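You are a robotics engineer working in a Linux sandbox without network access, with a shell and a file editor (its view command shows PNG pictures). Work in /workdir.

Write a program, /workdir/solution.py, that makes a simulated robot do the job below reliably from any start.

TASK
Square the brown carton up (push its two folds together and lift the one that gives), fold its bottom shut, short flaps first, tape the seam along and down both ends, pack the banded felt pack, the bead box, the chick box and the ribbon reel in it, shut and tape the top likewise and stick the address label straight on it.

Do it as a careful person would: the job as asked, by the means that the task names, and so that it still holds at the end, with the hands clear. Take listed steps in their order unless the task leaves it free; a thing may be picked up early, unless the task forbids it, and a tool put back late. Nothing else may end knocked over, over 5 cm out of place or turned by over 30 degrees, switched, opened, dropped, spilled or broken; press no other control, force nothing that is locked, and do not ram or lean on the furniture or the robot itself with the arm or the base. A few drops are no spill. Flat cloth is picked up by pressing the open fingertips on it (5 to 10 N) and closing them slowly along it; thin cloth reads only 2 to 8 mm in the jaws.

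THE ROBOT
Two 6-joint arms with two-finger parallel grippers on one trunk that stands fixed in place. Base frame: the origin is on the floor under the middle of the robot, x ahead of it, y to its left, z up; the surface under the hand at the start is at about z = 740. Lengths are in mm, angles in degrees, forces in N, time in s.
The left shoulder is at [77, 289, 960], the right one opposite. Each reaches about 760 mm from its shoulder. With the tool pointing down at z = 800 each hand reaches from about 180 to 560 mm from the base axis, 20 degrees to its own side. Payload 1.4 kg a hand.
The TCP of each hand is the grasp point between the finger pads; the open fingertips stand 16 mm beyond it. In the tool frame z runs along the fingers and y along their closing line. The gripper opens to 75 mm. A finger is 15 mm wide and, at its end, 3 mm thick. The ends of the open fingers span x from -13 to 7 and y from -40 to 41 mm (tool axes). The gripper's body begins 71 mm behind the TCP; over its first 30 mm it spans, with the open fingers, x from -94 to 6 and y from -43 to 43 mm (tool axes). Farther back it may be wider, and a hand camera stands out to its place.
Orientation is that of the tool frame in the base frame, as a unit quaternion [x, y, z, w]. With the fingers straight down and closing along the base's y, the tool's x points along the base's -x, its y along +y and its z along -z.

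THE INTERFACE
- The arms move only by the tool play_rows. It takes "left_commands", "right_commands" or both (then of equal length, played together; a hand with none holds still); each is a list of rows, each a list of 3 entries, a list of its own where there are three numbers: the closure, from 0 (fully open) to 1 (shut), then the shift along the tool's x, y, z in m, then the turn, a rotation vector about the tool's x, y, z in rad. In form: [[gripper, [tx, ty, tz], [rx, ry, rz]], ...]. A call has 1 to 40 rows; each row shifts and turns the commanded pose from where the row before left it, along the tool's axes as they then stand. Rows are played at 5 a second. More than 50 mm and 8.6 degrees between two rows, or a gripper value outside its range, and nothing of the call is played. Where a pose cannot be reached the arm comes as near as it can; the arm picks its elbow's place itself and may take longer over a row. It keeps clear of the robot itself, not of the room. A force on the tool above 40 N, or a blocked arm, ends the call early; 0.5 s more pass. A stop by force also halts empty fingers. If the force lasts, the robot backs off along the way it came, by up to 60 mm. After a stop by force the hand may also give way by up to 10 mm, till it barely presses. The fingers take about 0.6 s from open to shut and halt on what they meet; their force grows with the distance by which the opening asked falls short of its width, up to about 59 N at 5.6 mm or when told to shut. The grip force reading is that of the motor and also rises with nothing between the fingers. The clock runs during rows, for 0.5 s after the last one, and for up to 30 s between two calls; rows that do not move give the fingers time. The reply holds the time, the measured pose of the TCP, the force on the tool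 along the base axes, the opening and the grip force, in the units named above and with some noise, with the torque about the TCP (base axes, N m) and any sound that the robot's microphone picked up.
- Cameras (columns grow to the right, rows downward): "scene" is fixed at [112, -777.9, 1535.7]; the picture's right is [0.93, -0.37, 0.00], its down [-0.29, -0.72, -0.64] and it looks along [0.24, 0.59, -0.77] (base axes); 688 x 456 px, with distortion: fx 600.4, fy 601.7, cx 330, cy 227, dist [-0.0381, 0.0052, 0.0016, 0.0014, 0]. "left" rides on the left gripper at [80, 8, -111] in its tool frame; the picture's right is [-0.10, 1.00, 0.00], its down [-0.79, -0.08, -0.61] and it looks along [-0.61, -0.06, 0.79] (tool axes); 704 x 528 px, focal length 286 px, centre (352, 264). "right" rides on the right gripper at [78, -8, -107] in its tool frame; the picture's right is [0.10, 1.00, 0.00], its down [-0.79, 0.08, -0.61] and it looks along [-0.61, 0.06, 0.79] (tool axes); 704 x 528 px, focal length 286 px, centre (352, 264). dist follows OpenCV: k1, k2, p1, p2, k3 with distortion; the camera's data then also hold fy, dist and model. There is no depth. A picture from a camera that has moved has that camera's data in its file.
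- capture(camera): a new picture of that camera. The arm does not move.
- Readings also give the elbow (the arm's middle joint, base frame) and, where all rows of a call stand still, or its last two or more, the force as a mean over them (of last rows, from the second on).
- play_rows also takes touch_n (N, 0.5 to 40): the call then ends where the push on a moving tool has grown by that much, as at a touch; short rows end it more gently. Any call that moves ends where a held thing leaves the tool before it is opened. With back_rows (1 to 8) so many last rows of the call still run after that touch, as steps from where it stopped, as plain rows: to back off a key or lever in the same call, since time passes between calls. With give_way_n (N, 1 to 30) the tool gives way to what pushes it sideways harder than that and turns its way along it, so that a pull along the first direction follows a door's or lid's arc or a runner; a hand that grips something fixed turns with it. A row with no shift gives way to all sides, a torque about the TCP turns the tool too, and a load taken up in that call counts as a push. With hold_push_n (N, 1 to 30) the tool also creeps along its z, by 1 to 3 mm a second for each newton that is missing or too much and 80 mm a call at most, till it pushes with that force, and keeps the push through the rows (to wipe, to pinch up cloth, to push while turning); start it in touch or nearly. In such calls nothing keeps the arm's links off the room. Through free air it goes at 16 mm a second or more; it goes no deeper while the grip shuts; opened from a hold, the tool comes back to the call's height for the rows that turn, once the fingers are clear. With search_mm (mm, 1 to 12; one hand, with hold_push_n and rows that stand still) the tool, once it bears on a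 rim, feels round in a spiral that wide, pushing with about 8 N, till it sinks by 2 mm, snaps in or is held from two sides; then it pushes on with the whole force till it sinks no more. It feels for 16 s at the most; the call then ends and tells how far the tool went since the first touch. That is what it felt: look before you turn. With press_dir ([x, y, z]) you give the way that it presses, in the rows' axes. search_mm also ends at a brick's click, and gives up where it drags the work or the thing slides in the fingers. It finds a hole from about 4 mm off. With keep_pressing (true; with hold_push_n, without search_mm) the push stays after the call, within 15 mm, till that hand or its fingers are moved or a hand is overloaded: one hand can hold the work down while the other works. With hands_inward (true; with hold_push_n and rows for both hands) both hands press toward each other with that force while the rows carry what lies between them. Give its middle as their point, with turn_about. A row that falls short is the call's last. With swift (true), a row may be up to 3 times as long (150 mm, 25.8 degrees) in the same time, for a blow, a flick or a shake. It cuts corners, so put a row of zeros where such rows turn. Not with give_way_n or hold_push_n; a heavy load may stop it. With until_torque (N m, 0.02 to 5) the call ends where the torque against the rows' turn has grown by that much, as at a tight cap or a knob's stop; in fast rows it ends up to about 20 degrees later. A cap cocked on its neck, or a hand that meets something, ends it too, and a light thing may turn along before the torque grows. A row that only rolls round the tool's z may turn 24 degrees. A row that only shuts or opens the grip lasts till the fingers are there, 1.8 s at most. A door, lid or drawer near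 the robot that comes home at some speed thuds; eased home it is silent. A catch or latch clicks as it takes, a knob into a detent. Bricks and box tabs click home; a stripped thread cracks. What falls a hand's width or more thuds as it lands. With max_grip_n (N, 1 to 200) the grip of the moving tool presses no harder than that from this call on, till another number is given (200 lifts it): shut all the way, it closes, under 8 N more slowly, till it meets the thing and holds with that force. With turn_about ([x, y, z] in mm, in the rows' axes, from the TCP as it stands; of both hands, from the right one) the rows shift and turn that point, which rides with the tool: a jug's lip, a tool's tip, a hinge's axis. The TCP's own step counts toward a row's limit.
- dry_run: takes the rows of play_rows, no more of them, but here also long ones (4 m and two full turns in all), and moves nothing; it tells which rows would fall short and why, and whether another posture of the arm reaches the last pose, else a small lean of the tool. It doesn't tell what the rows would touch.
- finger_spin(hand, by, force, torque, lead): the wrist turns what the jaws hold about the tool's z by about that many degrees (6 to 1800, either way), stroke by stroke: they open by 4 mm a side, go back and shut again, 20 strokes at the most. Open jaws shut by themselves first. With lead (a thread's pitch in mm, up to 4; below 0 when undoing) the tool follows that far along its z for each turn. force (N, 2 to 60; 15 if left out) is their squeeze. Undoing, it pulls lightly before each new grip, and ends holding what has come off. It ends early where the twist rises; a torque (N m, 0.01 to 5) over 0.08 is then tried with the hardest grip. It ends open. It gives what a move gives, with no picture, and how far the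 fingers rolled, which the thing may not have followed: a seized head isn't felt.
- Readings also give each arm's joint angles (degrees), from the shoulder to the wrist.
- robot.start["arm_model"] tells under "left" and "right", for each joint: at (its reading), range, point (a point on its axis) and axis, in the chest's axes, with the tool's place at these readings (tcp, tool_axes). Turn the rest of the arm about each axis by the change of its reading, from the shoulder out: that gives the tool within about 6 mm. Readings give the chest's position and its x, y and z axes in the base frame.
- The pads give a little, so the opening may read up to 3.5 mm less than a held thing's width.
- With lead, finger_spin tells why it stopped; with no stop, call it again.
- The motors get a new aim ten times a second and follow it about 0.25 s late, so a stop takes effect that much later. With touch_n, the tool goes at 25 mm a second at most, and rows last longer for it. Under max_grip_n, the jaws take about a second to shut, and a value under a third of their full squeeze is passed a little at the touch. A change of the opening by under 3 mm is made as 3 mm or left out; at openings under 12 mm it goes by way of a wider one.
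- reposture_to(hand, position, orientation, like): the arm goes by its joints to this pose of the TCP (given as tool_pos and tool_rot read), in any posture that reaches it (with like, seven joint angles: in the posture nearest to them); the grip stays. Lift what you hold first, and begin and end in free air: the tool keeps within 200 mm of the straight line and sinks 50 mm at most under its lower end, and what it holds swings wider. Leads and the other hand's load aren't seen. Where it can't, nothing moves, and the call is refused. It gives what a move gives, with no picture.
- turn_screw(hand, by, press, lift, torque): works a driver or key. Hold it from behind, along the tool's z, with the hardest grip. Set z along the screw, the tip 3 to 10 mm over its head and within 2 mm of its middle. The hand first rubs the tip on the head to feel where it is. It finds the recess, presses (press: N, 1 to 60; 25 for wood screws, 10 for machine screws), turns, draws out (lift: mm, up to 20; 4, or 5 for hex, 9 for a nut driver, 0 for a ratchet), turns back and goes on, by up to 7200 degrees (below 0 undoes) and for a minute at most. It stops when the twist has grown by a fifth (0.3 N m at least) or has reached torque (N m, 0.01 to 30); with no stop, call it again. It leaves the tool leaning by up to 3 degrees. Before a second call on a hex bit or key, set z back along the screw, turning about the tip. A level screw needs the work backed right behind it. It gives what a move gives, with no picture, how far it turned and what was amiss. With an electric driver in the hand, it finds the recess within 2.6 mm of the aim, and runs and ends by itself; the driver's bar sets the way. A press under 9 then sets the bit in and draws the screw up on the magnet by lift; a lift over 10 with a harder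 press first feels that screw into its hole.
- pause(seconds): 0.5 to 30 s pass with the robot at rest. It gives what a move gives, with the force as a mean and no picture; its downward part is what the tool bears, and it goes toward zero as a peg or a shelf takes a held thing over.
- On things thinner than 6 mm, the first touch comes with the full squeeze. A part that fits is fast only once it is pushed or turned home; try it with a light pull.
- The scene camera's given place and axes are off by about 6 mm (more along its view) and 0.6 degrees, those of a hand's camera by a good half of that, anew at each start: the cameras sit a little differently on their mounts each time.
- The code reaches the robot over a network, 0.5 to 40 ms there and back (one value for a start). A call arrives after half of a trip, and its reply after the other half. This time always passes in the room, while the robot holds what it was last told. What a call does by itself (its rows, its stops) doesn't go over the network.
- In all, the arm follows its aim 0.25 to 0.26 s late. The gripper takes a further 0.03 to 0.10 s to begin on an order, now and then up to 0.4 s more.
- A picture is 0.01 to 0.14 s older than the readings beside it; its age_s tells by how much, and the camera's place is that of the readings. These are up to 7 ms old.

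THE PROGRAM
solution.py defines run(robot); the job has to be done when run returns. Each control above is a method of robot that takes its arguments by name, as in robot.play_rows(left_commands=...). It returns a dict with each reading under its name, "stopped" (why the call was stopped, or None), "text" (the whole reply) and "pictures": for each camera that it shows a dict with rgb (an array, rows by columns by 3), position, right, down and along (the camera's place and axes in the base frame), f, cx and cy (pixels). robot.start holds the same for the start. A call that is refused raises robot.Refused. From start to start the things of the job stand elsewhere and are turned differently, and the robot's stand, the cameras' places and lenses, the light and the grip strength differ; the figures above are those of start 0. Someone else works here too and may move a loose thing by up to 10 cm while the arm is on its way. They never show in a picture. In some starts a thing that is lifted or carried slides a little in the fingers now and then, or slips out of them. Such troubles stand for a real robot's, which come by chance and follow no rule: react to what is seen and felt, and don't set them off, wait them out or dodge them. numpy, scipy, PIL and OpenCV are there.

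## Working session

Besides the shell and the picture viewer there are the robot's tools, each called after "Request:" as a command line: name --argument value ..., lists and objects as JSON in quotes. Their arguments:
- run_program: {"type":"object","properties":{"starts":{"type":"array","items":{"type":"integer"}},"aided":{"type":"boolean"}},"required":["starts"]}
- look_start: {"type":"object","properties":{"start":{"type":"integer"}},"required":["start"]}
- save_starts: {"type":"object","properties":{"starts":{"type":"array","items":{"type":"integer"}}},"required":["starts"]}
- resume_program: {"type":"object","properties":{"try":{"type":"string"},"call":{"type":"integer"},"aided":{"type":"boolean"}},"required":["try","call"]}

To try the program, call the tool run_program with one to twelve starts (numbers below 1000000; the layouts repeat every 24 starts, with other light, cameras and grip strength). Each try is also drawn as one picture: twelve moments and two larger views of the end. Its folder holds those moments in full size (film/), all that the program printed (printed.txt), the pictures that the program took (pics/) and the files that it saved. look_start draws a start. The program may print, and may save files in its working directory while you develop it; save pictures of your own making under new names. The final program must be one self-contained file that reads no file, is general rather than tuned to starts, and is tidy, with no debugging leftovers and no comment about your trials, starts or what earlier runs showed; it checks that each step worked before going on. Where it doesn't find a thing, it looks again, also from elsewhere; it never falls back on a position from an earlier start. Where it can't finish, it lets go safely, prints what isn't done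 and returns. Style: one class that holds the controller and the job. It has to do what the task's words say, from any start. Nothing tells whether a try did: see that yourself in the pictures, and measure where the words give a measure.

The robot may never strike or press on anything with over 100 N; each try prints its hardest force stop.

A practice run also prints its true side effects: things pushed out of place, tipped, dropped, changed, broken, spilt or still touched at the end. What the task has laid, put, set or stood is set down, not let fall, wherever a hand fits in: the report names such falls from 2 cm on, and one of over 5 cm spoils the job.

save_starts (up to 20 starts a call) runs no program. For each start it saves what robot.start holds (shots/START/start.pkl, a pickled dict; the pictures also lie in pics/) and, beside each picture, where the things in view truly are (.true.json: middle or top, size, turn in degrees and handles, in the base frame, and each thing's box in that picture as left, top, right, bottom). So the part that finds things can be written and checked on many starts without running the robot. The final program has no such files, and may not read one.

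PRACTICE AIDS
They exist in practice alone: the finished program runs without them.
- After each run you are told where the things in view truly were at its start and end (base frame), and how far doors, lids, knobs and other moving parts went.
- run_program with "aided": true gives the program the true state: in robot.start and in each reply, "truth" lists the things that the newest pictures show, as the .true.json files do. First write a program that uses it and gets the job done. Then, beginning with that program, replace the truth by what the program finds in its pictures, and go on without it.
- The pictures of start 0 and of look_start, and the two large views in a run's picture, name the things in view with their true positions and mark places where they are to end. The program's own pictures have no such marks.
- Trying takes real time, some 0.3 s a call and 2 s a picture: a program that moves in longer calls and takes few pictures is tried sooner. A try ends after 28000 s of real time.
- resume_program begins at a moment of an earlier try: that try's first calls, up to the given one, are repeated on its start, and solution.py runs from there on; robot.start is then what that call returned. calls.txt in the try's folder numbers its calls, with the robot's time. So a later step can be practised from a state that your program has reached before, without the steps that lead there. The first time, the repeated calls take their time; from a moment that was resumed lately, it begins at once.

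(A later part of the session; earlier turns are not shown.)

View /workdir/runs/138_start86/film.png

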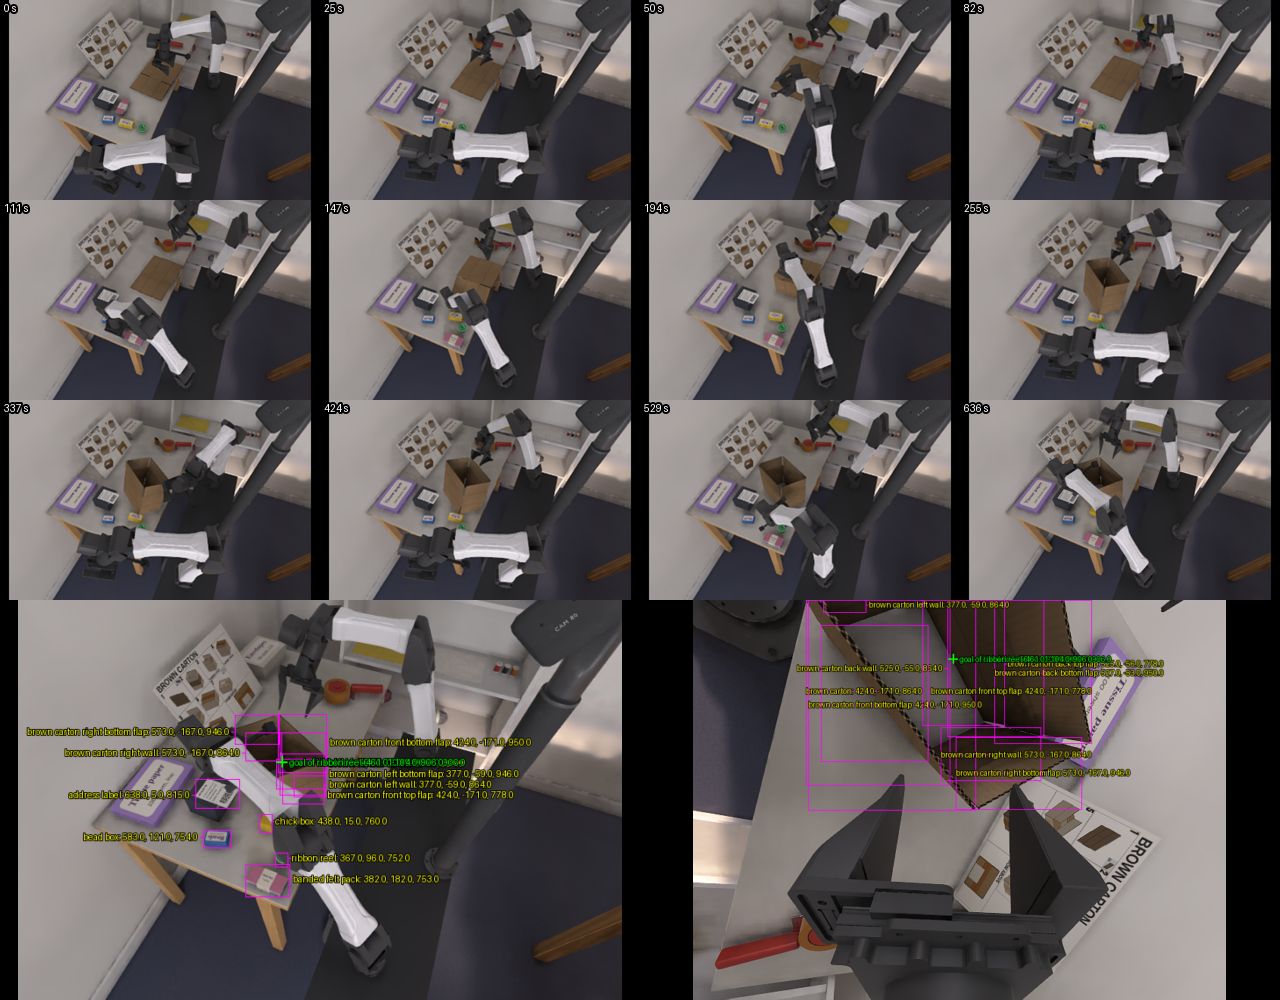

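```bash
cd /workdir; cat > /tmp/trk.py <<'E'
import sys; sys.path.insert(0,'/workdir')
from x3 import *
run,start=int(sys.argv[1]),sys.argv[2]; last={}
d=glob.glob('/workdir/runs/%03d_start%s'%(run,start))[0]
for c in sorted(int(os.path.basename(f)[:-3]) for f in glob.glob(d+'/state/*.pk')):
    st=pickle.load(open(d+'/state/%d.pk'%c,'rb'))
    for n,t in st['T'].items():
        if n.replace('banded ','') in GOODS or 'gun' in n or 'feeder' in n:
            p=A(*t['centre'])
            held=any(h and (h[0] in n or h[0]=='gun' and 'gun' in n) for h in st['held'].values())
            if n in last and np.linalg.norm(p-last[n][0])>12 and not held and not last[n][2]: print(c,n,f0(last[n][0]),'(seen %d)'%last[n][1],'->',f0(p),t['yaw'])
            if n in st['fresh'] or n not in last: last[n]=(p,c,held)
E
python3 /tmp/trk.py 138 86; cat src/35_look.py src/50_turn.py
```

```text
47 red tape gun [517 -672 769] (seen 46) -> [444 -674 769] 20.0
68 chick box [466 107 757] (seen 67) -> [435 41 757] 12.0
257 chick box [433 47 757] (seen 256) -> [439 8 760] 8.0

    # ------------------------------------------------------------------ seeing

    def view(self, hand):
        """A new picture; the table in the camera's first one sets what counts as white."""
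        picture = self.call("capture", camera=hand)["pictures"][hand]
        if hand not in self.white:
            view = View(hand, self.angles(hand), picture, 1)
            colours = view.sample(view.rgb, view.pixels(MAP[60:130, 60:250], self.error[hand])).reshape(-1, 3)
            colours = colours[np.ptp(colours, axis=1) < 0.22 * colours.max(1)]
            self.white[hand] = np.median(colours[colours.sum(1) > 0.7 * np.percentile(colours.sum(1), 80)], 0)
        return View(hand, self.angles(hand), picture, self.white[hand], self.own[hand])

    def from_above(self, views, masks, height):
        """A map of the share of the views in whose masks each spot at a height above the table lies."""
        votes, seen, points = 0, 0.02, MAP + height * Z
        for view, mask in zip(views, masks):
            pixels = view.pixels(points, self.error[view.hand])
            sight = view.camera(self.error[view.hand])[0] - points
            weight = unit(sight)[..., 2] ** 4 * np.nan_to_num(view.sample(mask | (1 - view.hidden()), pixels))
            votes, seen = votes + weight * np.nan_to_num(view.sample(mask, pixels)), seen + weight
        return np.float32(votes / seen)

    def search(self, views, name):
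        """Places and turns at which a thing's colour shows from above, the best first."""
        model, scores = rigid_model(name, (0, 0, 0)), []
        top = max(centre[2] + np.abs(axes[2]) @ half for centre, axes, half in model["shape"](model["guess"]))
        share = self.from_above(views, [view.patches(model["colour"]) for view in views], top - TABLE - 3)
        if self.corner is not None:
            share[(MAP[..., 0] < max(self.corner[0], BEAM[0][0] + BEAM[2][0])) | (MAP[..., 1] > self.corner[1])] = 0
        grid = np.stack(np.meshgrid(*[np.arange(-80, 81) * MAP_STEP] * 2, 0, indexing="ij"), -1)[:, :, 0]
        for deg in TURNS[name]:
            gaps = block_gaps(grid, [footprint(block) for block in model["shape"]((0, 0, deg))])
            inside, ring = gaps < 2, (gaps > 8) & (gaps < 30)
            scores.append(cv2.filter2D(share, -1, inside / inside.sum() - 0.7 * ring / ring.sum(), borderType=cv2.BORDER_CONSTANT))
        scores = np.array(scores)
        for _ in range(3):
            way, *cell = np.unravel_index(scores.argmax(), scores.shape)
            yield vec(*MAP[tuple(cell)][:2], TURNS[name][way])
            scores[:, np.linalg.norm(MAP - MAP[tuple(cell)], axis=-1) < 70] = -1

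    def fit(self, views, models, slack, gates=GATES, hints=()):
        """Fit things to the outlines in some views, and with them the errors of the arms that took the views.

        A model holds a colour, a function that gives blocks, a guess of its arguments and how far they may be off.
        Gates tell, in falling order, by how many pixels an outline may miss. A hint gives residuals of an arm's errors.
        Tells for each thing its arguments and how many points of outline agree with it.
        """
        hands = {view.hand for view in views}
        state = {**{name: model["guess"] for name, model in models.items()}, **{hand: self.error[hand] for hand in hands}}
        guess, spread = {**state, **self.calibration}, {**{name: model["spread"] for name, model in models.items()}, **dict.fromkeys(hands, slack)}
        edges = {name: [view.outline(model["colour"]) for view in views] for name, model in models.items()}
        owner = {name: np.repeat(np.arange(len(views)), [edge.shape[1] for edge in edges[name]]) for name in models}
        edges = {name: np.concatenate(edges[name], 1) for name in models}

        def misses(state, chosen, side=0):
            origins, axes = (np.array(part) for part in zip(*[view.camera(state[view.hand]) for view in views]))
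            return [views[0].focal * ray_gaps(origins[owner[name][some]], apply(axes[owner[name][some]], edges[name][side, some]),
                                              models[name]["shape"](state[name])) for name, some in chosen.items()]

        def residuals(state):
            return np.concatenate([weights * np.concatenate(misses(state, chosen))] + [hint(state) for hint in hints]
                                  + [(state[key] - guess[key]) / spread[key] for key in state])

        every = {name: np.arange(len(owner[name])) for name in models}
        for gate in gates:
            chosen, weights = {}, []
            for name, miss, outer in zip(models, misses(state, every), misses(state, every, 1)):
                some = np.flatnonzero((np.abs(miss) < 2.5 * gate) & (outer - miss > 0.5))
                chosen[name] = some = some[::1 + len(some) // 500]
                trust = 1 / (1 + (miss[some] / gate) ** 2) ** 2
                total = np.bincount(owner[name][some], trust, len(views))[owner[name][some]]
                weights.append(np.sqrt(trust * np.minimum(8 / total, 0.5)) / max(0.7, gate / 6))
            weights, free = np.concatenate(weights), [(key, step) for key in state for step in np.diag(spread[key]) if step.max() > 0.02]
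            now = residuals(state)
            slopes = np.array([residuals({**state, key: state[key] + step / 100}) - now for key, step in free]).T * 100
            for (key, step), amount in zip(free, np.linalg.lstsq(slopes, -now, rcond=None)[0]):
                state[key] = state[key] + amount * step
        self.error = {**self.error, **{hand: state[hand] for hand in hands}}
        return {name: (state[name], np.sum((np.abs(miss) < 1.5) & (outer - miss > 0.5)))
                for name, miss, outer in zip(models, misses(state, every), misses(state, every, 1))}

    def match(self, views, colour, blocks):
        """How well blocks agree with the views, up to 1: their colour fills them and ends at their outline."""
        pixels = np.stack(np.meshgrid(np.arange(3, 704, 5), np.arange(3, 528, 5)), -1).reshape(-1, 2)
        counts = np.zeros((2, 2))
        for view in views:
            origin, axes = view.camera(self.error[view.hand])
            gaps = view.focal * ray_gaps(origin[None], view.rays(pixels) @ axes.T, blocks)
            filled, plain, hidden = (image[pixels[:, 1], pixels[:, 0]] for image in (view.patches(colour), view.mask(colour), view.hidden()))
            shown = (hidden == 0) | (plain == 1)
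            for row, (zone, right) in enumerate((((-12 < gaps) & (gaps < -2), filled), ((2 < gaps) & (gaps < 12), 1 - plain))):
                counts[row] += right[zone & shown].sum(), (zone & shown).sum()
        return (counts[:, 0] / (counts[:, 1] + 3)).sum() - 1

    def best_fit(self, views, model, shifts, slack=0 * SLACK):
        """Fit a thing from several guesses; tells how well the best fit matches, and its arguments."""
        fits = []
        for shift in shifts:
            guess = model["guess"] + np.pad(shift, (0, len(model["guess"]) - 3))
            self.error = {**self.error, **{view.hand: self.calibration[view.hand] for view in views}}
            arguments, count = self.fit(views, {"thing": {**model, "guess": guess}}, slack + 0.001)["thing"]
            fits.append((count, arguments, self.error))
        _, arguments, self.error = max(fits, key=lambda fit: fit[0])
        return self.match(views, model["colour"], model["shape"](arguments)), arguments

    def find(self, views, name):
        """Search the whole table for a thing; tells how well it matches, and its place."""
        turns = (0, 45, 90, 135) if name.endswith("box") else (0, -30, 30) if name == "feeder" else (0,)
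        fits = []
        for place in self.search(views, name):
            fits.append(self.best_fit(views, rigid_model(name, place), [deg * Z for deg in turns]))
            if fits[-1][0] > FAIR_MATCH:
                break
        score, place = max(fits, key=lambda fit: fit[0])
        if name == "feeder":  # it is nearly square, and its label comes out toward the robot
            return self.best_fit(views, rigid_model(name, vec(*place[:2], (place[2] + 135) % 90 - 135)), [0 * Z])
        return score, place

    def right_way_round(self, views, place):
        """The flat carton's outline is the same after half a turn, but the slots between its flaps lie off its middle."""
        other = vec(*place[:2] + 2 * HALF_WIDTH * heading(place[2])[:2], place[2] + 180)
        across, along = combinations((-100, -85, -70, 70, 85, 100), range(34, 47, 2))
        slots = np.column_stack([along, across, 10 + 0 * along]).reshape(6, -1, 3)

        def darkness(place):
            origin, axes = on_table(place)
            values = np.vstack([view.sample(view.value, view.pixels(origin + slots @ axes.T, self.error[view.hand])) for view in views])
            return np.nanmedian(values.min(1) / values.max(1))

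        return min((place, other), key=darkness)

    def note(self, name, place):
        self.places[name] = place
        self.blocks.update(bulk(name, place))

    def expect(self, box, upper, lower, skew=0.0):
        """Note the opened carton's pose, the angles of its flaps and its skew."""
        self.box, self.bends = box, np.r_[skew, upper, lower]
        self.forget("carton")
        self.blocks.update({f"carton {number}": block for number, block in enumerate(placed(panels(skew, upper, lower), *box))})

    def model(self, name):
        return carton_model(self.box, self.bends) if name == "carton" else rigid_model(name, self.places[name])

    def adopt(self, name, arguments):
        if name == "carton":
            centre, axes = self.box
            self.expect((vec(*arguments[:2], centre[2]), turn(Z, arguments[2]) @ axes), arguments[4:8], arguments[8:], arguments[3])
        else:
            self.note(name, arguments)
        if "carton" in name:
            self.last_seen = self.box, self.bends

    def recall(self, box, bends):
        """Take the carton to be as it was at some time, flat or opened, and tell by which name it goes then."""
        if box:
            self.expect(box, bends[1:5], bends[5:], bends[0])
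            return "carton"
        self.box = self.bends = None
        self.forget("carton")
        self.note("flat carton", self.places["flat carton"])
        return "flat carton"

    def corners(self, name):
        """Points that move with a thing."""
        model = self.model(name)
        return np.array([centre for centre, _, _ in model["shape"](model["guess"])[:4]])

    def overview(self, target, hands=SIDE, slant=1.0):
        """Views of a spot from afar, one from each hand that is free and can get there."""
        sight, tasks = ATTITUDES @ SIGHT, {}
        for hand in hands:
            if not self.held[hand]:
                wish = unit(slant * (0.5 * X - 0.8 * SIDE[hand] * Y) - 1.4 * Z)
                place = target - 340 * sight
                dislike = 40 * (1 - sight @ wish) + ((self.solve(hand, place, ATTITUDES, CAMERA) - PARKED) ** 2).sum(1) / 2500
                task = dict(knots=[dict(place=place, axes=ATTITUDES, dislike=dislike, blocks=self.surroundings())],
                            point=CAMERA, opening=STROKE)
                way = self.plan(hand, **task)
                tasks.update({hand: task} if way and way["cost"] < 16 else {})
        if not tasks:
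            raise NoWay("the hands find no way to look")
        ways = self.plan_both("look", tasks) if len(tasks) == 2 else {
            hand: self.plan_one(hand, "look", **task) for hand, task in tasks.items()}
        self.arrive(ways)
        return [self.view(hand) for hand in ways]

    def glance(self, name, hands):
        """Look at a thing from where the hands are; tells whether it shows near its place."""
        views, model = [self.view(hand) for hand in hands], self.model(name)
        score, arguments = self.best_fit(views, {**model, "spread": np.minimum(model["spread"], 3)}, [0 * Z], SLACK)
        if score < GOOD_MATCH:
            score, arguments = self.best_fit(views, model, [0 * Z], SLACK)
        if name == "carton":
            self.error = dict(self.calibration)
            return score > FAIR_MATCH and np.linalg.norm((arguments - model["guess"])[:3] * vec(1, 1, 1.5)) < 7
        if score > FAIR_MATCH:
            self.note(name, arguments)
        return score > FAIR_MATCH

    def stays(self, name, hand, q):
        """Whether a thing shows between the open jaws as it should at these joint angles, now that they are about to shut."""
        model, error, (planned, tool) = self.model(name), self.error, self.pose(hand, q)
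        score, place = self.best_fit([self.view(hand)], {**model, "spread": vec(8, 8, 3)}, [0 * Z], SLACK)
        (origin, axes), (old_origin, old_axes) = on_table(place), on_table(model["guess"])
        miss = tool.T @ (self.pose(hand)[0] - origin - axes @ old_axes.T @ (planned - old_origin))
        self.error = error
        return score > FAIR_MATCH - 0.1 and np.linalg.norm(miss[:2] / vec(14, 9)) < 1

    def find_opened(self, views, model):
        """Search for the opened carton round its place, and where the most of its colour shows."""
        share = cv2.blur(self.from_above(views, [view.patches("carton") for view in views], HALF_HEIGHT), (41, 41))
        shift = (MAP[np.unravel_index(share.argmax(), share.shape)] - self.box[0]) * (1 - Z)
        return self.best_fit(views, model, SHIFTS + [shift + deg * Z for deg in (0, -30, 30)])

    def spot(self, views, name):
        """Look for a thing in some views, near its place first; tells how well it matches, and its model's arguments."""
        model = self.model(name)
        score, arguments = self.best_fit(views, model, [0 * Z])
        if score < GOOD_MATCH + 0.1 * (name == "carton"):
            other = self.find_opened(views, model) if name == "carton" else self.find(views, name)
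            score, arguments = other if other[0] > score + 0.03 else (score, arguments)
        return score, self.right_way_round(views, arguments) if name == "flat carton" and score > GOOD_MATCH else arguments

    def locate(self, name):
        """Look for a thing from afar, at last from all round, and tell the views that show it.

        The carton may be as it is expected to be, or still as it was last seen.
        """
        target, states = self.corners(name).mean(0), [(self.box, self.bends)]
        if "carton" in name and self.last_seen[1] is not self.bends:
            states.append(self.last_seen)
        for look, leeway in ((partial(self.overview, target), 0), (partial(self.overview, target, slant=0.3), 0), (self.tour, 0.1)):
            with suppress(Trouble):
                views, found = look(), []
                for state in states:
                    if not found or found[0][0] < SURE_MATCH:
                        found.append((*self.spot(views, self.recall(*state) if "carton" in name else name), state))
                score, arguments, state = max(found, key=lambda fit: fit[0])
                good = score > (FAIR_MATCH if name in GOODS else GOOD_MATCH - (leeway if "carton" in name else 0.1))
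                if "carton" in name:
                    name = self.recall(*(state if good else states[0]))
                if good:
                    self.adopt(name, arguments)
                    return views
        raise Trouble(f"the {name} can't be found as it should be")

    def on_top(self, views):
        """Maps, one for each view, of how strong the colour of the carton's top is, in steps of 2 mm from its middle."""
        centre, axes = self.box
        grid = np.stack(np.meshgrid(np.arange(-104, 105, 2), np.arange(-74, 75, 2), HALF_HEIGHT + CARD / 2, indexing="ij"), -1)[:, :, 0]
        return np.array([view.sample(view.saturation, view.pixels(centre + grid @ axes.T, self.error[view.hand])) for view in views])

    def tour(self, scatter=0.0):
        """Views of the whole table from both hands."""
        views = []
        for hand in ("right", "left"):
            self.park(OTHER[hand])
            for q in SURVEY[hand] + scatter * self.random.normal(size=np.shape(SURVEY[hand])):
                if margin(q) > 1 and self.clearance(hand, q, self.surroundings()) > 5:
                    with suppress(Trouble):
                        self.travel({hand: q}, {hand: self.opening[hand] if self.held[hand] else STROKE})
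                        views.append(self.view(hand))
        return views

    def survey(self, views):
        """Find all things, and with them the errors of both arms."""
        hints = [fingertip_hint([view for view in views if view.hand == hand]) for hand in SIDE]
        self.own = {hand: silhouette([view for view in views if view.hand == hand]) for hand in SIDE}
        for view in views:
            view.own = self.own[view.hand]
        name = "flat carton"
        place = self.fit(views, {name: rigid_model(name, next(self.search(views, name)))}, UNKNOWN, GATES, hints)[name][0]
        self.calibration, self.corner = self.error, None
        places = {name: self.right_way_round(views, place), **{name: self.find(views, name)[1] for name in ("gun", *GOODS)}}
        bare = self.from_above(views, [np.uint8((view.saturation < 0.12) & (view.value > 0.55)) for view in views], 0) > 0.6
        covered = block_gaps(MAP, [footprint(block) for name, place in places.items() for block in bulk(name, place).values()]) < 0
        self.corner = table_corner(cv2.morphologyEx(np.uint8(bare | covered), cv2.MORPH_CLOSE, np.ones((15, 15))))
        models = {name: rigid_model(name, place) for name, place in {**places, "feeder": self.find(views, "feeder")[1]}.items()}
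        self.calibration = dict.fromkeys(SIDE, np.zeros(15))
        for name, (place, _) in self.fit(views, models, UNKNOWN, GATES[2:], hints).items():
            self.note(name, place)
        self.calibration = self.error
        return {name: self.match(views, model["colour"], model["shape"](self.places[name])) for name, model in models.items()}

    # ------------------------------------------------------------------ turning the carton

    def flight(self, start, goal, roll, ends, size):
        """Poses (share of the way, centre, axes) in which the carton goes clear of the table, rolling about its x."""
        (centre, axes), (end_centre, end_axes) = start, goal
        swing = Rotation.from_matrix(end_axes @ (axes @ turn(X, roll)).T).as_rotvec()
        path = [(share, centre + (end_centre - centre) * share,
                 Rotation.from_rotvec(swing * share).as_matrix() @ axes @ turn(X, roll * share))
                for share in np.linspace(0, 1, 3 + int(abs(roll) / 18))]
        lifts = [TABLE + 20 - lowest_point(whole_carton(box, ends, size)) for _, *box in path]
        return [(share, c + Z * lift, a) for lift, (share, c, a) in zip(lifts, path)]

    def plan_stand(self, hand, start, goal, ends, size, bend=28.0):
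        """A way on which one hand takes the lying carton by its upper near flap and stands it up.

        The hand comes from above, so the jaws first bend the flap up; the carton follows as it is lifted.
        """
        centre, axes = start
        hinge = vec(0, CARD / 2 - size[1], -HALF_HEIGHT)
        tilted = axes @ turn(X, -bend)
        taken = centre + axes @ hinge - tilted @ hinge, tilted
        slant, side, along = combinations(range(-72, 73, 6), (1, -1), (-30, -15, 0, 15, 30))
        fingers = times(cos(slant), Z) + times(sin(slant), X)
        grip = frame(fingers, times(side, np.cross(Y, fingers)))
        point = hinge - (FLAP - 12) * Z + times(along, X)
        steps = ([(taken[0] + rise * Z, tilted, back, start) for rise, back in ((-18, 60), (-16, -12), (6, -12))]
                 + [(c, a, 0, (c, a)) for _, c, a in self.flight(taken, goal, bend - 90, ends, size)]
                 + [(goal[0] - 3 * Z, goal[1], 0, goal), (*goal, 50, goal)])
        knots = [dict(place=c + apply(a, point - back * fingers), axes=a @ grip, dislike=np.abs(along) / 60,
                      blocks=self.surroundings("carton") + tube(box, hinge, ends, size)) for c, a, back, box in steps]
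        return self.plan(hand, knots, 0 * Z, 64, PARKED, rigid=True)

    def take_flap(self, hand):
        self.hold(hand, "flap")
        if not 0.8 < self.jaws(hand, 0) < 8:
            raise Trouble("the fingers missed the flap")

    def stand_up(self, goal, ends, size):
        """Stand the lying carton up; its poses go with the size, which tells whether it lies lengthwise or crosswise."""
        twist = turn(Z, -90 * (size is CROSSWISE))
        ways = self.approach("carton", lambda: self.best_hand(
            lambda hand: self.plan_stand(hand, (self.box[0], self.box[1] @ twist), goal, ends, size)))
        (hand, way), = ways.items()
        last = len(way["q"]) - 1
        self.follow(ways, [1, 2])
        self.take_flap(hand)
        self.expect(upright(goal[0], goal[1] @ twist.T), OPEN, self.bends[1:5])
        self.follow(ways, range(3, last), mm=12, deg=4)
        self.let_go(hand, 30)
        self.follow(ways, [last], mm=12)
        self.locate("carton")

    def stand_bottom_up(self):
        """Stand the open carton where it is to be shut, or so far short of that as its lower end needs to pass the feeder."""
        if self.cramped:
            first_way(self.veer, (-1, 1))
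        short = min(self.gap(["feeder"], [patch((*self.work, WORK_AZIMUTH), -140, 140, 130)]), 0)
        place = self.work + LAG + short * heading(WORK_AZIMUTH - 90)[:2]
        self.stand_up(standing(place, WORK_AZIMUTH, HALF_HEIGHT + FLAP + 3), (FLAP, FLAP), OUTSIDE)

    def stand_top_up(self):
        self.stand_up(standing(PACKING[:2], PACKING[2] - 90, HALF_HEIGHT + 5), (FLAP, 2), CROSSWISE)

    def plan_squeeze(self, start, path, spot, squeeze):
        """Ways on which the fingertips hold the tall carton by its long walls while it goes through some poses.

        The poses are crosswise, each with the weight that a hand bears. The fingers hold only with their ends, so they
        have to point nearly straight at the walls.
        """
        steps = ([(*start, 0, gap, force) for gap, force in ((18, 0), (3, 0), (0, squeeze))] + [(*pose, 0, squeeze) for pose in path]
                 + [(*path[-1], gap, 0) for gap in (3, 28)])
        knots = {hand: [] for hand in SIDE}
        for centre, axes, weight, gap, force in steps:
            blocks = self.surroundings("carton") + [whole_carton((centre, axes), (FLAP, 40), CROSSWISE + 40 * Y)]
            for hand in SIDE:
                out = -SIDE[hand] * axes[:, 0]
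                knot = press_knot(centre + out * (CROSSWISE[0] + gap) + axes @ spot, out, force, blocks,
                                  ATTITUDES[ATTITUDES[:, :, 2] @ out < -cos(36)])
                knots[hand].append({**knot, "force": knot["force"] + weight * Z, "dislike": 8 * knot["dislike"]})
        return self.plan_both("squeeze the carton", {hand: dict(knots=knots[hand], point=TIP, opening=0, touching=True) for hand in SIDE})

    def lay_down(self):
        """Both hands lift the carton left of its middle, so that it turns by its own weight, and set it on its right end."""
        self.tidy(self.work_zones(self.work))
        self.bring(self.work, WORK_AZIMUTH + 4)
        start = crosswise(self.box)

        def planner(azimuth):
            goal = lying(self.work + vec(40, -10), azimuth, CROSSWISE)
            path = [(*pose, 0.5) for _, *pose in self.flight(start, goal, -90, (FLAP, 2), CROSSWISE)]
            return goal, self.plan_squeeze(start, path + [(goal[0] - 2 * Z, goal[1], 0)], vec(0, -55, -5), 8)

        goal, ways = first_way(planner, (80, 70, 90, 60))
        self.approach("carton", lambda: ways)
        self.expect((goal[0], goal[1] @ turn(Z, 90)), SHUT, OPEN)
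        self.follow(ways, range(1, len(ways["left"]["q"])), mm=8, deg=3.5)
        self.locate("carton")

    # ------------------------------------------------------------------ sliding the standing carton

    def plan_shift(self, hand, poses):
        """A way on which one hand takes the carton by a flap that stands up, and slides it; a function gives its poses."""
        folds = dict(zip(FLAPS, self.bends[1:5]))
        slant, side = combinations(range(-60, 61, 6), (1, -1))
        knots = []
        for share, back in [(0, 65), (0, 0), (0.33, 0), (0.67, 0), (1, 0), (1, 65)]:
            box, places, tools = poses(share), [], []
            for name in (name for name in FLAPS if folds[name] < 30):
                point, normal = on_flap(box, name, folds[name], FLAP - 14, off=0)
                fingers = times(cos(slant), unit(crease(box, name)[0] - point)) + times(sin(slant), np.cross(Z, crease(box, name)[1]))
                places.append(point - back * fingers)
                tools.append(frame(fingers, times(side, np.cross(normal, fingers))))
            knots.append(dict(place=np.vstack(places), axes=np.vstack(tools), dislike=np.tile(np.abs(slant) / 40, len(tools)),
                              blocks=self.surroundings("carton") + open_carton(box, folds)))
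        return self.plan(hand, knots, 0 * Z, 40, PARKED, rigid=True)

    def shift(self, place, swing):
        """Slide the carton to a place and turn it: by a flap if one stands up, else by its walls or on its top."""
        centre, axes = self.box

        def poses(share, height=0.0):
            return centre + share * vec(*place - centre[:2], 0) + height * Z, turn(Z, share * swing) @ axes

        if min(self.bends[1:5]) < 30:
            ways = self.approach("carton", lambda: self.best_hand(lambda hand: self.plan_shift(hand, poses)))
            hand, = ways
            self.settle(hand, ways[hand]["q"][1])
            self.take_flap(hand)
            self.follow(ways, [2, 3, 4], mm=10)
            self.let_go(hand, 40)
            self.follow(ways, [5], mm=15)
        elif min(self.bends[5:]) < 30:
            path = [(*crosswise(poses(share)), 0) for share in (0.33, 0.67, 1)]
            ways = first_way(lambda along: self.plan_squeeze(crosswise(self.box), path, vec(0, along, -10), 5), (-30, 0, -60, 30))
            self.follow(self.approach("carton", lambda: ways), range(1, 8))
        else:
            self.follow(self.approach("carton", lambda: self.plan_drag(
                lambda share: poses(share, HALF_HEIGHT + CARD / 2), TOP_ARMS, 11, 75)), range(1, 8))
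        self.expect(poses(1), self.bends[1:5], self.bends[5:], self.bends[0])
        self.locate("carton")

    def prod(self, spot, out, poses):
        """Push the carton with one hand at a spot of its outside, so that it goes through the poses that a function gives."""
        knots = []
        for share, gap, rise in ((0, 40, 150), (0, 25, 0), (0, 4, 0), (0.5, 0, 0), (1, 0, 0), (1, 25, 0), (1, 40, 150)):
            centre, axes = poses(share)
            blocks = self.surroundings("carton") + placed(panels(0, self.bends[1:5], self.bends[5:]), centre, axes)
            knots.append(press_knot(centre + axes @ (spot + gap * out) + rise * Z, axes @ out, 1.5 * (gap == 0), blocks))
        self.follow(self.approach("carton", lambda: self.best_hand(
            lambda hand: self.plan(hand, knots, TIP, 0, PARKED, touching=True))), range(1, 7), mm=12)
        self.expect(poses(1), self.bends[1:5], self.bends[5:], self.bends[0])
        self.locate("carton")

    def nudge(self, place):
        """Push the standing carton toward a place by the middle of the wall that faces away from it."""
        centre, axes = self.box
        way = axes.T @ vec(*place - centre[:2], 0)
        out = min((X, -X, Y, -Y), key=lambda out: out @ way)
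        self.prod(out * OUTSIDE, out, lambda share: (centre + share * axes @ out * (out @ way), axes))

    def swivel(self, place, swing):
        """Turn the standing carton about one end by a push on a long wall near the other, if may be toward a place."""
        centre, axes = self.box

        def push(end):
            arm, out = 110 * end * axes[:, 0], -end * np.sign(swing) * Y
            self.prod(vec(90 * end, 0, -30) + out * OUTSIDE, out,
                      lambda share: (centre - arm + turn(Z, share * swing) @ arm, turn(Z, share * swing) @ axes))

        first_way(push, sorted((1, -1), key=lambda end: end * swing * axes[:2, 1] @ (centre[:2] - place)))

    def veer(self, end):
        """Push the lying carton low down by a flap at its near or far end, so that the near end turns to the left."""
        centre, axes = self.box
        arm = 190 * end * axes[:, 2]
        self.prod(vec(-end * OUTSIDE[0], 52, 95 * end), -end * X,
                  lambda share: (centre - arm + turn(Z, -15 * share) @ arm, turn(Z, -15 * share) @ axes))

    def bring(self, place, azimuth):
        """Bring the carton toward a place unless it is near enough; where the hands found no way it has to be nearer."""
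        for _ in range(4):
            centre, axes = self.box
            distance, swing = np.linalg.norm(place - centre[:2]), (azimuth - arctan(axes[1, 0], axes[0, 0]) + 90) % 180 - 90
            far, askew = distance / 28, abs(swing) / 10
            if max(far, askew) > (0.4 if self.cramped else 1):
                moves = [partial(self.shift, centre[:2] + share * (place - centre[:2]), share * swing) for share in (1, 0.5)]
                pushes = [partial(self.nudge, place)] * int(far > 1) + [partial(self.swivel, place, swing)] * int(askew > 0.4)
                with suppress(NoWay):
                    first_way(lambda move: move(), moves + (pushes if far > askew else pushes[::-1]))
```

```bash
cd /workdir; for a in "36 253 264" "79 199 210" "81 213 224" "36 327 345" "83 533 553" "79 590 599"; do echo "== $a"; python3 tp.py 138 $a | cut -c1-110; done
```

```text
== 36 253 264
253 482 roller [124 1 41] tau-52 lean0 F [0 1 5] m24 L [5 -59 45] [-0 0 -14] w21.9  
254 483 roller [115 4 42] tau-53 lean2 F [-3 1 5] m23 L [2 -59 45] [1 0 -13] w21.9 rip 
255 484 roller [112 2 29] tau-52 lean1 F [-4 0 4] m20 L [-0 -59 44] [1 -0 -13] w21.9 rip 
256 485 roller [112 -2 15] tau-52 lean-0 F [-3 1 4] m17 L [-0 -59 44] [1 -0 -13] w21.9  
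257 486 roller [112 -1 -1] tau-52 lean-1 F [-3 1 4] m15 L [-0 -59 44] [1 -0 -13] w21.9  
258 487 roller [113 -1 -4] tau-52 lean-0 F [-2 2 6] m15 L [-0 -59 44] [1 -0 -13] w21.9  
259 488 roller [112 -2 -4] tau-52 lean1 F [-3 1 5] m16 L [-0 -59 44] [1 -0 -13] w21.9  
260 489 roller [113 -8 -2] tau-52 lean-0 F [-3 0 5] m16 L [-0 -59 44] [1 -0 -13] w21.9  
261 490 roller [113 -13 0] tau-52 lean-1 F [-2 1 5] m17 L [-0 -59 44] [1 -0 -13] w21.9  
262 491 roller [113 -14 1] tau-45 lean-0 F [-1 2 6] m19 L [-0 -59 44] [1 -0 -13] w21.9  
263 493 roller [114 -15 2] tau-38 lean-1 F [-2 2 5] m22 L [-0 -59 44] [1 -0 -13] w21.9 snap 
264 494 roller [117 -7 -1] tau-41 lean1 F [2 2 6] m22 L [-0 -59 44] [1 -0 -13] w21.9  
== 79 199 210
199 391 roller [120 4 44] tau-52 lean2 F [-2 -1 4] m31 L [3 -57 42] [0 -0 -13] w21.8  
200 392 roller [118 2 42] tau-52 lean1 F [-5 -2 3] m30 L [3 -57 42] [0 -0 -13] w21.8 rip 
201 394 roller [119 -0 27] tau-52 lean0 F [-4 -2 3] m27 L [3 -57 42] [0 -0 -13] w21.8 rip 
202 395 roller [120 -0 13] tau-52 lean0 F [-4 -2 3] m25 L [3 -57 42] [0 -0 -13] w21.8  
203 396 roller [120 -2 -3] tau-52 lean0 F [-3 -1 4] m23 L [3 -57 42] [0 -0 -13] w21.8  
204 396 roller [120 -2 -5] tau-52 lean0 F [-2 0 5] m24 L [3 -57 42] [0 -0 -13] w21.8  
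205 397 roller [119 -2 -5] tau-52 lean1 F [-3 -0 5] m24 L [3 -57 42] [0 -0 -13] w21.8  
206 398 roller [119 -8 -1] tau-52 lean1 F [-3 -1 5] m25 L [3 -57 42] [0 -0 -13] w21.8  
207 399 roller [119 -11 -2] tau-52 lean1 F [-3 -0 5] m25 L [3 -57 42] [0 -0 -13] w21.8  
208 400 roller [119 -12 -1] tau-45 lean0 F [-2 0 5] m27 L [3 -57 42] [0 -0 -13] w21.8  
209 402 roller [120 -14 0] tau-38 lean-0 F [-3 -0 4] m28 L [3 -57 42] [0 -0 -13] w21.8 snap 
210 404 roller [133 -12 -3] tau-40 lean0 F [0 -0 5] m29 L [3 -57 42] [0 -0 -13] w21.8  
== 81 213 224
213 408 roller [126 3 42] tau-52 lean1 F [-2 -1 4] m40 L [6 -57 43] [-1 0 -14] w22.0  
214 409 roller [122 3 40] tau-53 lean1 F [-5 -2 4] m38 L [4 -57 43] [-0 0 -14] w22.0 rip 
215 411 roller [122 -2 28] tau-52 lean-1 F [-4 -1 4] m37 L [4 -57 43] [-0 0 -14] w22.0 rip 
216 412 roller [122 -2 14] tau-52 lean-0 F [-4 -1 4] m35 L [4 -57 43] [-0 0 -14] w22.0  
217 413 roller [122 -1 0] tau-52 lean-1 F [-4 -0 4] m33 L [4 -57 43] [-0 0 -14] w22.0  
218 414 roller [123 -1 -3] tau-52 lean-0 F [-3 -0 4] m34 L [4 -57 43] [-0 0 -14] w22.0  
219 414 roller [123 -3 -4] tau-52 lean0 F [-4 -1 4] m35 L [4 -57 43] [-0 0 -14] w22.0  
220 415 roller [123 -7 -1] tau-52 lean-0 F [-4 -1 4] m35 L [4 -58 43] [-0 0 -14] w22.0  
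221 416 roller [122 -10 -1] tau-52 lean0 F [-4 -2 4] m36 L [4 -57 43] [-0 0 -14] w22.0  
222 418 roller [122 -16 2] tau-45 lean-1 F [-1 0 4] m37 L [4 -57 43] [-0 0 -14] w22.0  
223 419 roller [123 -16 3] tau-38 lean-1 F [-2 1 5] m37 L [4 -58 43] [-0 0 -14] w22.0 snap 
224 421 roller [131 -8 -3] tau-40 lean1 F [1 1 5] m38 L [4 -58 43] [-0 0 -14] w22.0  
== 36 327 345
327 611 roller [85 1 60] tau-52 lean-0 F [2 0 -2] m21 L [3 -56 44] [1 -0 -13] w21.9  
328 612 roller [91 1 59] tau-53 lean0 F [4 2 -1] m22 L [3 -56 44] [1 -0 -13] w21.9  
329 613 roller [98 3 60] tau-53 lean0 F [3 2 1] m23 L [3 -56 44] [1 -0 -13] w21.9 rip 
330 615 roller [116 1 58] tau-52 lean-0 F [2 1 3] m25 L [3 -56 44] [1 -0 -13] w21.9  
331 616 roller [124 5 48] tau-52 lean1 F [-1 -2 3] m23 L [3 -56 44] [1 -0 -13] w21.9  
332 617 roller [123 3 40] tau-52 lean1 F [-4 -4 1] m21 L [3 -56 44] [1 -0 -13] w21.9  
333 618 roller [121 -0 36] tau-51 lean-0 F [-4 -3 2] m20 L [3 -56 44] [1 -0 -13] w21.9  
334 619 roller [122 -2 24] tau-52 lean-1 F [-2 -1 4] m18 L [3 -56 44] [1 -0 -13] w21.9  
335 620 roller [121 -1 17] tau-52 lean-0 F [-4 -1 3] m15 L [3 -56 44] [1 -0 -13] w21.9  
336 621 roller [122 -2 13] tau-52 lean0 F [-4 -2 3] m16 L [3 -56 44] [1 -0 -13] w21.9  
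337 622 roller [121 -4 12] tau-52 lean0 F [-3 -1 4] m16 L [3 -56 44] [1 -0 -13] w21.9  
338 622 roller [121 -7 14] tau-52 lean0 F [-4 -1 3] m16 L [3 -56 44] [1 -0 -13] w21.9  
339 623 roller [121 -10 14] tau-52 lean1 F [-4 -3 3] m17 L [3 -56 44] [1 -0 -13] w21.9  
340 624 roller [121 -13 3] tau-52 lean-1 F [-5 -3 2] m14 L [3 -56 44] [1 -0 -13] w21.9  
341 626 roller [122 -14 -0] tau-45 lean-1 F [-1 -1 3] m17 L [3 -56 44] [1 -0 -13] w21.9  
342 627 roller [123 -16 2] tau-38 lean-1 F [-3 -1 3] m20 L [3 -56 44] [1 -0 -13] w21.9 snap 
343 629 roller [137 -14 -1] tau-39 lean-1 F [-1 -2 3] m20 L [3 -56 44] [1 -0 -13] w21.9  
344 630 roller [170 -13 38] tau-40 lean-1 F [-0 -1 3] m30 L [4 -56 44] [1 -0 -13] w21.9  
345 633 roller [170 -13 38] tau-40 lean-1 F [-0 -1 3] m30 L [4 -54 93] [0 -1 0] w21.9  
== 83 533 553
533 962 roller [87 1 64] tau-52 lean0 F [0 -1 -4] m23 L [-1 -56 86] [1 -1 2] w21.7  
534 966 roller [87 1 64] tau-52 lean0 F [-0 -1 -4] m23 L [5 -57 42] [-0 -0 -13] w21.7  
535 966 roller [94 2 64] tau-53 lean0 F [1 -0 -2] m24 L [5 -57 42] [-0 -0 -13] w21.7  
536 968 roller [106 -1 64] tau-52 lean-1 F [-0 -2 -0] m26 L [5 -57 42] [-0 -0 -13] w21.7 rip 
537 969 roller [125 -7 65] tau-51 lean-3 F [-0 -1 3] m28 L [5 -57 42] [-0 -0 -13] w21.7  
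538 971 roller [139 -10 54] tau-50 lean-4 F [-1 -2 3] m27 L [5 -57 42] [-0 -0 -13] w21.7  
539 972 roller [127 -2 45] tau-51 lean-1 F [-3 -3 2] m26 L [5 -57 42] [-0 -0 -13] w21.7  
540 973 roller [124 -5 43] tau-51 lean-2 F [-5 -3 1] m25 L [5 -57 42] [-0 -0 -13] w21.7  
541 974 roller [124 -3 27] tau-52 lean-1 F [-3 -1 3] m24 L [5 -57 42] [-0 -0 -13] w21.7  
542 975 roller [124 -1 14] tau-52 lean-0 F [-4 -1 3] m23 L [5 -57 42] [-0 -0 -13] w21.7  
543 976 roller [125 -1 13] tau-52 lean0 F [-4 -2 3] m24 L [5 -57 42] [-0 -0 -13] w21.7  
544 977 roller [125 -3 12] tau-52 lean0 F [-4 -2 2] m25 L [5 -57 42] [-0 -0 -13] w21.7  
545 977 roller [124 -7 13] tau-52 lean0 F [-4 -2 3] m26 L [5 -57 42] [-0 -0 -13] w21.7  
546 978 roller [125 -11 14] tau-52 lean0 F [-4 -2 3] m26 L [5 -57 42] [-0 -0 -13] w21.7  
547 979 roller [124 -15 3] tau-52 lean-0 F [-5 -2 2] m22 L [5 -57 42] [-0 -0 -13] w21.7  
548 981 roller [125 -14 1] tau-44 lean0 F [-2 -2 2] m25 L [5 -57 42] [-0 -0 -13] w21.7  
549 982 roller [125 -15 1] tau-38 lean-1 F [-3 -1 2] m24 L [5 -57 42] [-0 -0 -13] w21.7 snap 
550 984 roller [144 -12 -6] tau-38 lean-1 F [-1 -1 3] m25 L [5 -57 42] [-0 -0 -13] w21.7  
551 986 roller [173 -12 37] tau-40 lean-0 F [-0 -0 4] m33 L [5 -57 42] [-0 -0 -13] w21.7  
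552 988 roller [173 -11 37] tau-40 lean-0 F [-0 -1 4] m33 L [4 -55 95] [-1 0 -1] w21.7  
553 992 roller [173 -12 37] tau-40 lean-0 F [-0 -1 4] m33 L [384 -354 225] [0 -1 -1] w21.7  
== 79 590 599
590 1049 roller [129 3 46] tau-52 lean-0 F [0 -1 4] m22 L [6 -58 41] [0 -0 -13] w21.8  
591 1050 roller [122 2 46] tau-52 lean0 F [-2 -3 3] m21 L [6 -58 41] [0 -0 -13] w21.8  
592 1051 roller [121 -1 42] tau-52 lean-1 F [-4 -3 2] m20 L [6 -58 41] [0 -0 -13] w21.8  
593 1052 roller [121 -2 27] tau-52 lean-1 F [-3 -2 3] m19 L [6 -58 41] [0 -0 -13] w21.8  
594 1053 roller [122 -2 16] tau-52 lean-1 F [-3 -1 4] m18 L [6 -58 41] [0 -0 -13] w21.8 rip 
595 1054 roller [122 -2 -2] tau-52 lean-1 F [-3 0 4] m17 L [6 -58 41] [0 -0 -13] w21.8  
596 1056 roller [122 2 0] tau-45 lean1 F [-3 -2 2] m16 L [6 -58 41] [0 -0 -13] w21.8  
597 1057 roller [123 -0 0] tau-38 lean-0 F [-3 -3 1] m16 L [6 -58 41] [0 -0 -13] w21.8 snap 
598 1059 roller [152 -7 -5] tau-37 lean-2 F [-0 -1 3] m18 L [6 -58 41] [0 -0 -13] w21.8  
599 1061 roller [172 -1 36] tau-40 lean-0 F [1 0 5] m26 L [6 -58 41] [0 -0 -13] w21.8  
```

```bash
cd /workdir; cat > solution.py <<'E'
import sys; sys.path.insert(0,'/workdir')
from x3 import *
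@guarded
def run(robot):
    g=Dev(robot,None,at=(132,276,34)); g.attempt=1
    lane=g.new_lane(); c,B=lane['box']; a0=g.aim['right'].copy()
    def A_(y=0,z=14,t=-52,yaw=0,p=0,x=0): return g.gun_aim(c+B@vec(122+x,y,z),B@turn(Z,yaw)@rolling(t),B@vec(-p,0,0))
    def r(**k):
        g.play({'right':[a0+A_(**k)-A_()]},mm=6); p,R=g.pose('right',None,g.gun_in_hand[0]); G=B.T@R@g.gun_in_hand[1]
        g.say(k,'at',f1(B.T@(p-c)),'tau %.0f yaw %.1f'%(arctan(G[0,0],-G[2,0]),arctan(G[0,2],abs(G[1,2]))),f1(B.T@g.push('right',g.gun_in_hand[0])),g.reading['heard'])
    for y in (-5,-10,-16,-22,-28): r(y=y)
    r(y=-28,z=0); r(y=-22,z=0); r(y=-16,z=0); r(y=-10,z=0); r(y=-5,z=0); r(y=0,z=0);r(y=3,z=0); r(y=6,z=0); r(y=9,z=0); r(y=12,z=0)
    r(y=8,z=-10); r(y=8,z=-20); r(y=0,z=-20); r(y=0,z=-10); r(y=0,z=5); r(y=0,z=20)
    g.snap('right','a'); g.snap('scene','b')
E
```

```text
(no output)
```

Request:
resume_program --try "132_start34" --call 276 --aided true

```text
start 34: the program ran to its end; ended at 554 s after 23 calls; force stops 0; side effects: post carton back bottom is still touched; post gun is still touched; picture: runs/139_start34/film.png
truly, at the start (base frame, mm): brown carton middle [374.0, -277.0, 742.0], turned -98.0 degrees; banded felt pack middle [258.0, 103.0, 753.0], turned -178.0 degrees; brown carton inside top [333.0, -271.0, 818.0], turned -98.0 degrees; bead box middle [517.0, -132.0, 754.0], turned 26.0 degrees; chick box middle [393.0, -88.0, 757.0], turned -112.0 degrees; ribbon reel middle [366.0, 30.0, 752.0], turned -42.0 degrees; address label middle [488.0, 5.0, 815.0], turned -90.0 degrees; brown carton left wall middle [379.0, -242.0, 748.0], turned to 2.0 degrees (shut 90.0, open 0.0); brown carton left bottom flap middle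 [297.0, -231.0, 748.0], turned to 0.0 degrees (shut 90.0, open 0.0); brown carton front bottom flap middle [289.0, -265.0, 742.0], turned to 0.0 degrees (shut 90.0, open 0.0); brown carton left top flap middle [461.0, -253.0, 748.0], turned to 0.0 degrees (shut 90.0, open 0.0); brown carton back wall middle [354.0, -425.0, 751.0], turned to 178.0 degrees (shut 90.0, open 0.0); brown carton back bottom flap middle [269.0, -414.0, 751.0], turned to 0.0 degrees (shut 90.0, open 0.0); brown carton front top flap middle [460.0, -288.0, 742.0], turned to 0.0 degrees (shut 90.0, open 0.0); brown carton back top flap middle [440.0, -437.0, 751.0], turned to 0.0 degrees (shut 90.0, open 0.0); label feeder middle [514.0, 5.0, 777.0], turned -90.0 degrees
truly, at the end (base frame, mm): banded felt pack middle [258.0, 103.0, 753.0], turned -178.0 degrees; brown carton inside top [410.0, -151.0, 906.0], turned -30.0 degrees; bead box middle [382.0, 136.0, 754.0], turned 89.0 degrees; chick box middle [485.0, 166.0, 757.0], turned -91.0 degrees; ribbon reel middle [261.0, -12.0, 752.0], turned -116.0 degrees; address label middle [488.0, 5.0, 815.0], turned -90.0 degrees; brown carton back bottom flap middle [431.0, -118.0, 912.0], turned to 90.4 degrees (shut 90.0, open 0.0); brown carton back wall middle [450.0, -85.0, 864.0], turned to 90.7 degrees (shut 90.0, open 0.0); red tape gun middle [240.0, -35.0, 1001.0], turned -31.0 degrees; brown carton left bottom flap middle [347.0, -114.0, 907.0], turned to 92.4 degrees (shut 90.0, open 0.0); brown carton right bottom flap middle [475.0, -187.0, 905.0], turned to 94.3 degrees (shut 90.0, open 0.0); brown carton front bottom flap middle [391.0, -184.0, 912.0], turned to 90.4 degrees (shut 90.0, open 0.0); brown carton left wall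 middle [314.0, -95.0, 864.0], turned to 89.3 degrees (shut 90.0, open 0.0); brown carton right wall middle [508.0, -207.0, 864.0], turned to 89.3 degrees (shut 90.0, open 0.0); brown carton back top flap middle [450.0, -85.0, 778.0], turned to 1.1 degrees (shut 90.0, open 0.0); brown carton left top flap middle [314.0, -95.0, 782.0], turned to -0.0 degrees (shut 90.0, open 0.0)
truly, parts that move: brown carton left wall turns from 90 (shut) to 0 (open) degrees: 2 at the start, 2 to 89.3 on the way, 89.3 at the end; brown carton left bottom flap turns from 90 (shut) to 0 (open) degrees: 0 at the start, 0 to 93.5 on the way, 92.4 at the end; brown carton front bottom flap turns from 90 (shut) to 0 (open) degrees: 0 at the start, 0 to 90.5 on the way, 90.4 at the end; brown carton left top flap turns from 90 (shut) to 0 (open) degrees: 0 at the start, 0 to 0 on the way, -0 at the end; brown carton back wall turns from 90 (shut) to 0 (open) degrees: 178 at the start, 90.7 to 178 on the way, 90.7 at the end; brown carton back bottom flap turns from 90 (shut) to 0 (open) degrees: 0 at the start, 0 to 90.5 on the way, 90.4 at the end; brown carton front top flap turns from 90 (shut) to 0 (open) degrees: 0 at the start, 0 to 0 on the way, 0 at the end; brown carton back top flap turns from 90 (shut) to 0 (open) degrees: 0 at the start, 0 to 1.1 on the way, 1.1 at the end
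```

```bash
cd /workdir; cat runs/139_start34/log.txt | cut -c1-170; cat src/25_gun.py; python3 -c "
import cv2,numpy as np; a=cv2.imread('runs/139_start34/a.png'); b=cv2.imread('runs/139_start34/b.png'); cv2.imwrite('v/o.png',np.hstack([a,cv2.resize(b,(796,528))]))"
```

```text
277 536.5 {'y': -5} at [122.6 -3.7 9.7] tau -52 yaw -0.5 [-3.0 0.6 4.7] None
278 537.2 {'y': -10} at [122.6 -7.0 7.2] tau -52 yaw -0.5 [-3.0 0.6 5.1] None
279 538.2 {'y': -16} at [121.9 -10.9 7.1] tau -52 yaw -0.2 [-3.9 -0.8 4.3] None
280 539.1 {'y': -22} at [121.9 -16.3 6.5] tau -52 yaw -0.1 [-4.1 -1.0 4.2] None
281 540.0 {'y': -28} at [121.9 -21.6 5.6] tau -52 yaw -0.2 [-3.9 -0.9 4.5] None
282 541.1 {'y': -28, 'z': 0} at [122.2 -25.9 -3.1] tau -52 yaw 0.1 [-4.1 -0.9 4.1] None
283 542.1 {'y': -22, 'z': 0} at [122.3 -22.2 -4.4] tau -52 yaw -0.3 [-1.9 1.8 5.9] None
284 543.0 {'y': -16, 'z': 0} at [122.2 -17.5 -3.4] tau -52 yaw -0.3 [-1.6 2.3 6.0] None
285 543.9 {'y': -10, 'z': 0} at [122.0 -11.5 -2.5] tau -52 yaw -0.3 [-1.6 2.3 5.7] None
286 544.7 {'y': -5, 'z': 0} at [122.2 -7.2 -2.3] tau -52 yaw -0.3 [-1.4 2.6 5.8] None
287 545.4 {'y': 0, 'z': 0} at [122.1 -2.7 -1.5] tau -52 yaw -0.4 [-1.3 2.7 5.8] None
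288 546.1 {'y': 3, 'z': 0} at [122.3 -0.2 -1.2] tau -52 yaw -0.5 [-1.1 3.0 5.9] None
289 546.9 {'y': 6, 'z': 0} at [122.1 3.3 -0.9] tau -52 yaw -0.4 [-1.6 2.4 5.4] None
290 547.6 {'y': 9, 'z': 0} at [122.0 6.9 -0.7] tau -52 yaw -0.4 [-1.7 2.1 5.5] None
291 548.3 {'y': 12, 'z': 0} at [121.9 10.0 -0.7] tau -52 yaw -0.2 [-1.8 1.8 5.3] None
292 549.2 {'y': 8, 'z': -10} at [122.0 8.5 -8.9] tau -52 yaw -0.0 [-4.3 -1.2 3.4] None
293 550.2 {'y': 8, 'z': -20} at [122.1 7.9 -19.0] tau -52 yaw -0.0 [-4.0 -0.8 3.6] None
294 551.1 {'y': 0, 'z': -20} at [122.1 3.2 -23.3] tau -52 yaw -0.3 [-4.0 -0.9 4.1] None
295 552.0 {'y': 0, 'z': -10} at [121.8 2.8 -16.3] tau -53 yaw -0.5 [-2.2 1.2 5.6] None
296 553.2 {'y': 0, 'z': 5} at [121.9 2.9 -1.7] tau -52 yaw -0.4 [-2.4 0.9 5.6] None
297 554.3 {'y': 0, 'z': 20} at [121.2 2.8 12.8] tau -52 yaw -0.4 [-1.7 1.7 6.2] rip


# The tape gun, in axes that start at its roller: x to its nose, y to the side of its roll, z up as it lies.
ROLLER, GUN_HEIGHT, GUN_WEIGHT = 12.0, 29.0, 3.3
ON_WALL, ON_TOP = OUTSIDE[0] + ROLLER, HALF_HEIGHT + CARD / 2 + ROLLER
ROLL, GUN_MASS, GUN_GIVE = vec(-102, 58, 0), vec(-120, 60, -10), vec(1.1, 0, 0.3)
GUN_BALLS = np.array([(0, 0, z, ROLLER) for z in (-14, 0, 14)]
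                     + [(ROLL[0] + 39 * cos(a), ROLL[1] + 39 * sin(a), z, 14) for a in range(0, 360, 30) for z in (-12, 12)]
                     + [(x, 32, 0, 16) for x in (-175, -210, -245, -280)]
                     + [(x, y, -26, 3) for x, y in ((-25, 0), (-55, 3), (-90, 5), (-125, 12), (-160, 15), (-25, 25), (-160, 70))])
TAPING_GRIP = vec(-178, 32, -7), frame(vec(sin(15), 0, -cos(15)), X)


def gun_blocks(gun):
    origin, axes = gun
    return {**{f"gun roll {number}": block for number, block in enumerate(disc(origin + axes @ ROLL, 53, GUN_HEIGHT))},
            "gun nose": (origin + axes @ vec(-72, 22, 0), axes, vec(86, 36, GUN_HEIGHT)),
            "gun handle": (origin + axes @ vec(-228, 32, 0), axes, vec(68, 10, 16))}


def lying_gun(place):
    return vec(*place[:2], TABLE + GUN_HEIGHT), turn(Z, place[2])


def rolling(tilt):
    """The axes of the gun as it rolls along x; at no tilt its nose points down."""
    nose, side = vec(sin(tilt), 0, -cos(tilt)), vec(-cos(tilt), 0, -sin(tilt))
    return np.column_stack([nose, side, np.cross(nose, side)])


def hold_knot(box, height, force, blocks):
    """A knot at which the open fingertips press both long flaps down."""
    centre, axes = box
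    tilt, side, swivel = combinations(range(-50, 51, 10), (1, -1), (-20, 0, 20))
    tool = turn(Z, swivel) @ frame(times(sin(tilt), axes[:, 0]) - times(cos(tilt), Z), times(side, axes[:, 0]))
    return dict(place=centre + times(HALF_HEIGHT + CARD / 2 + height + 7.5 * np.abs(tool[:, 2, 0]), Z), axes=tool,
                force=-force * Z, blocks=blocks, dislike=(tilt / 40) ** 2 + (swivel / 20) ** 2)
```

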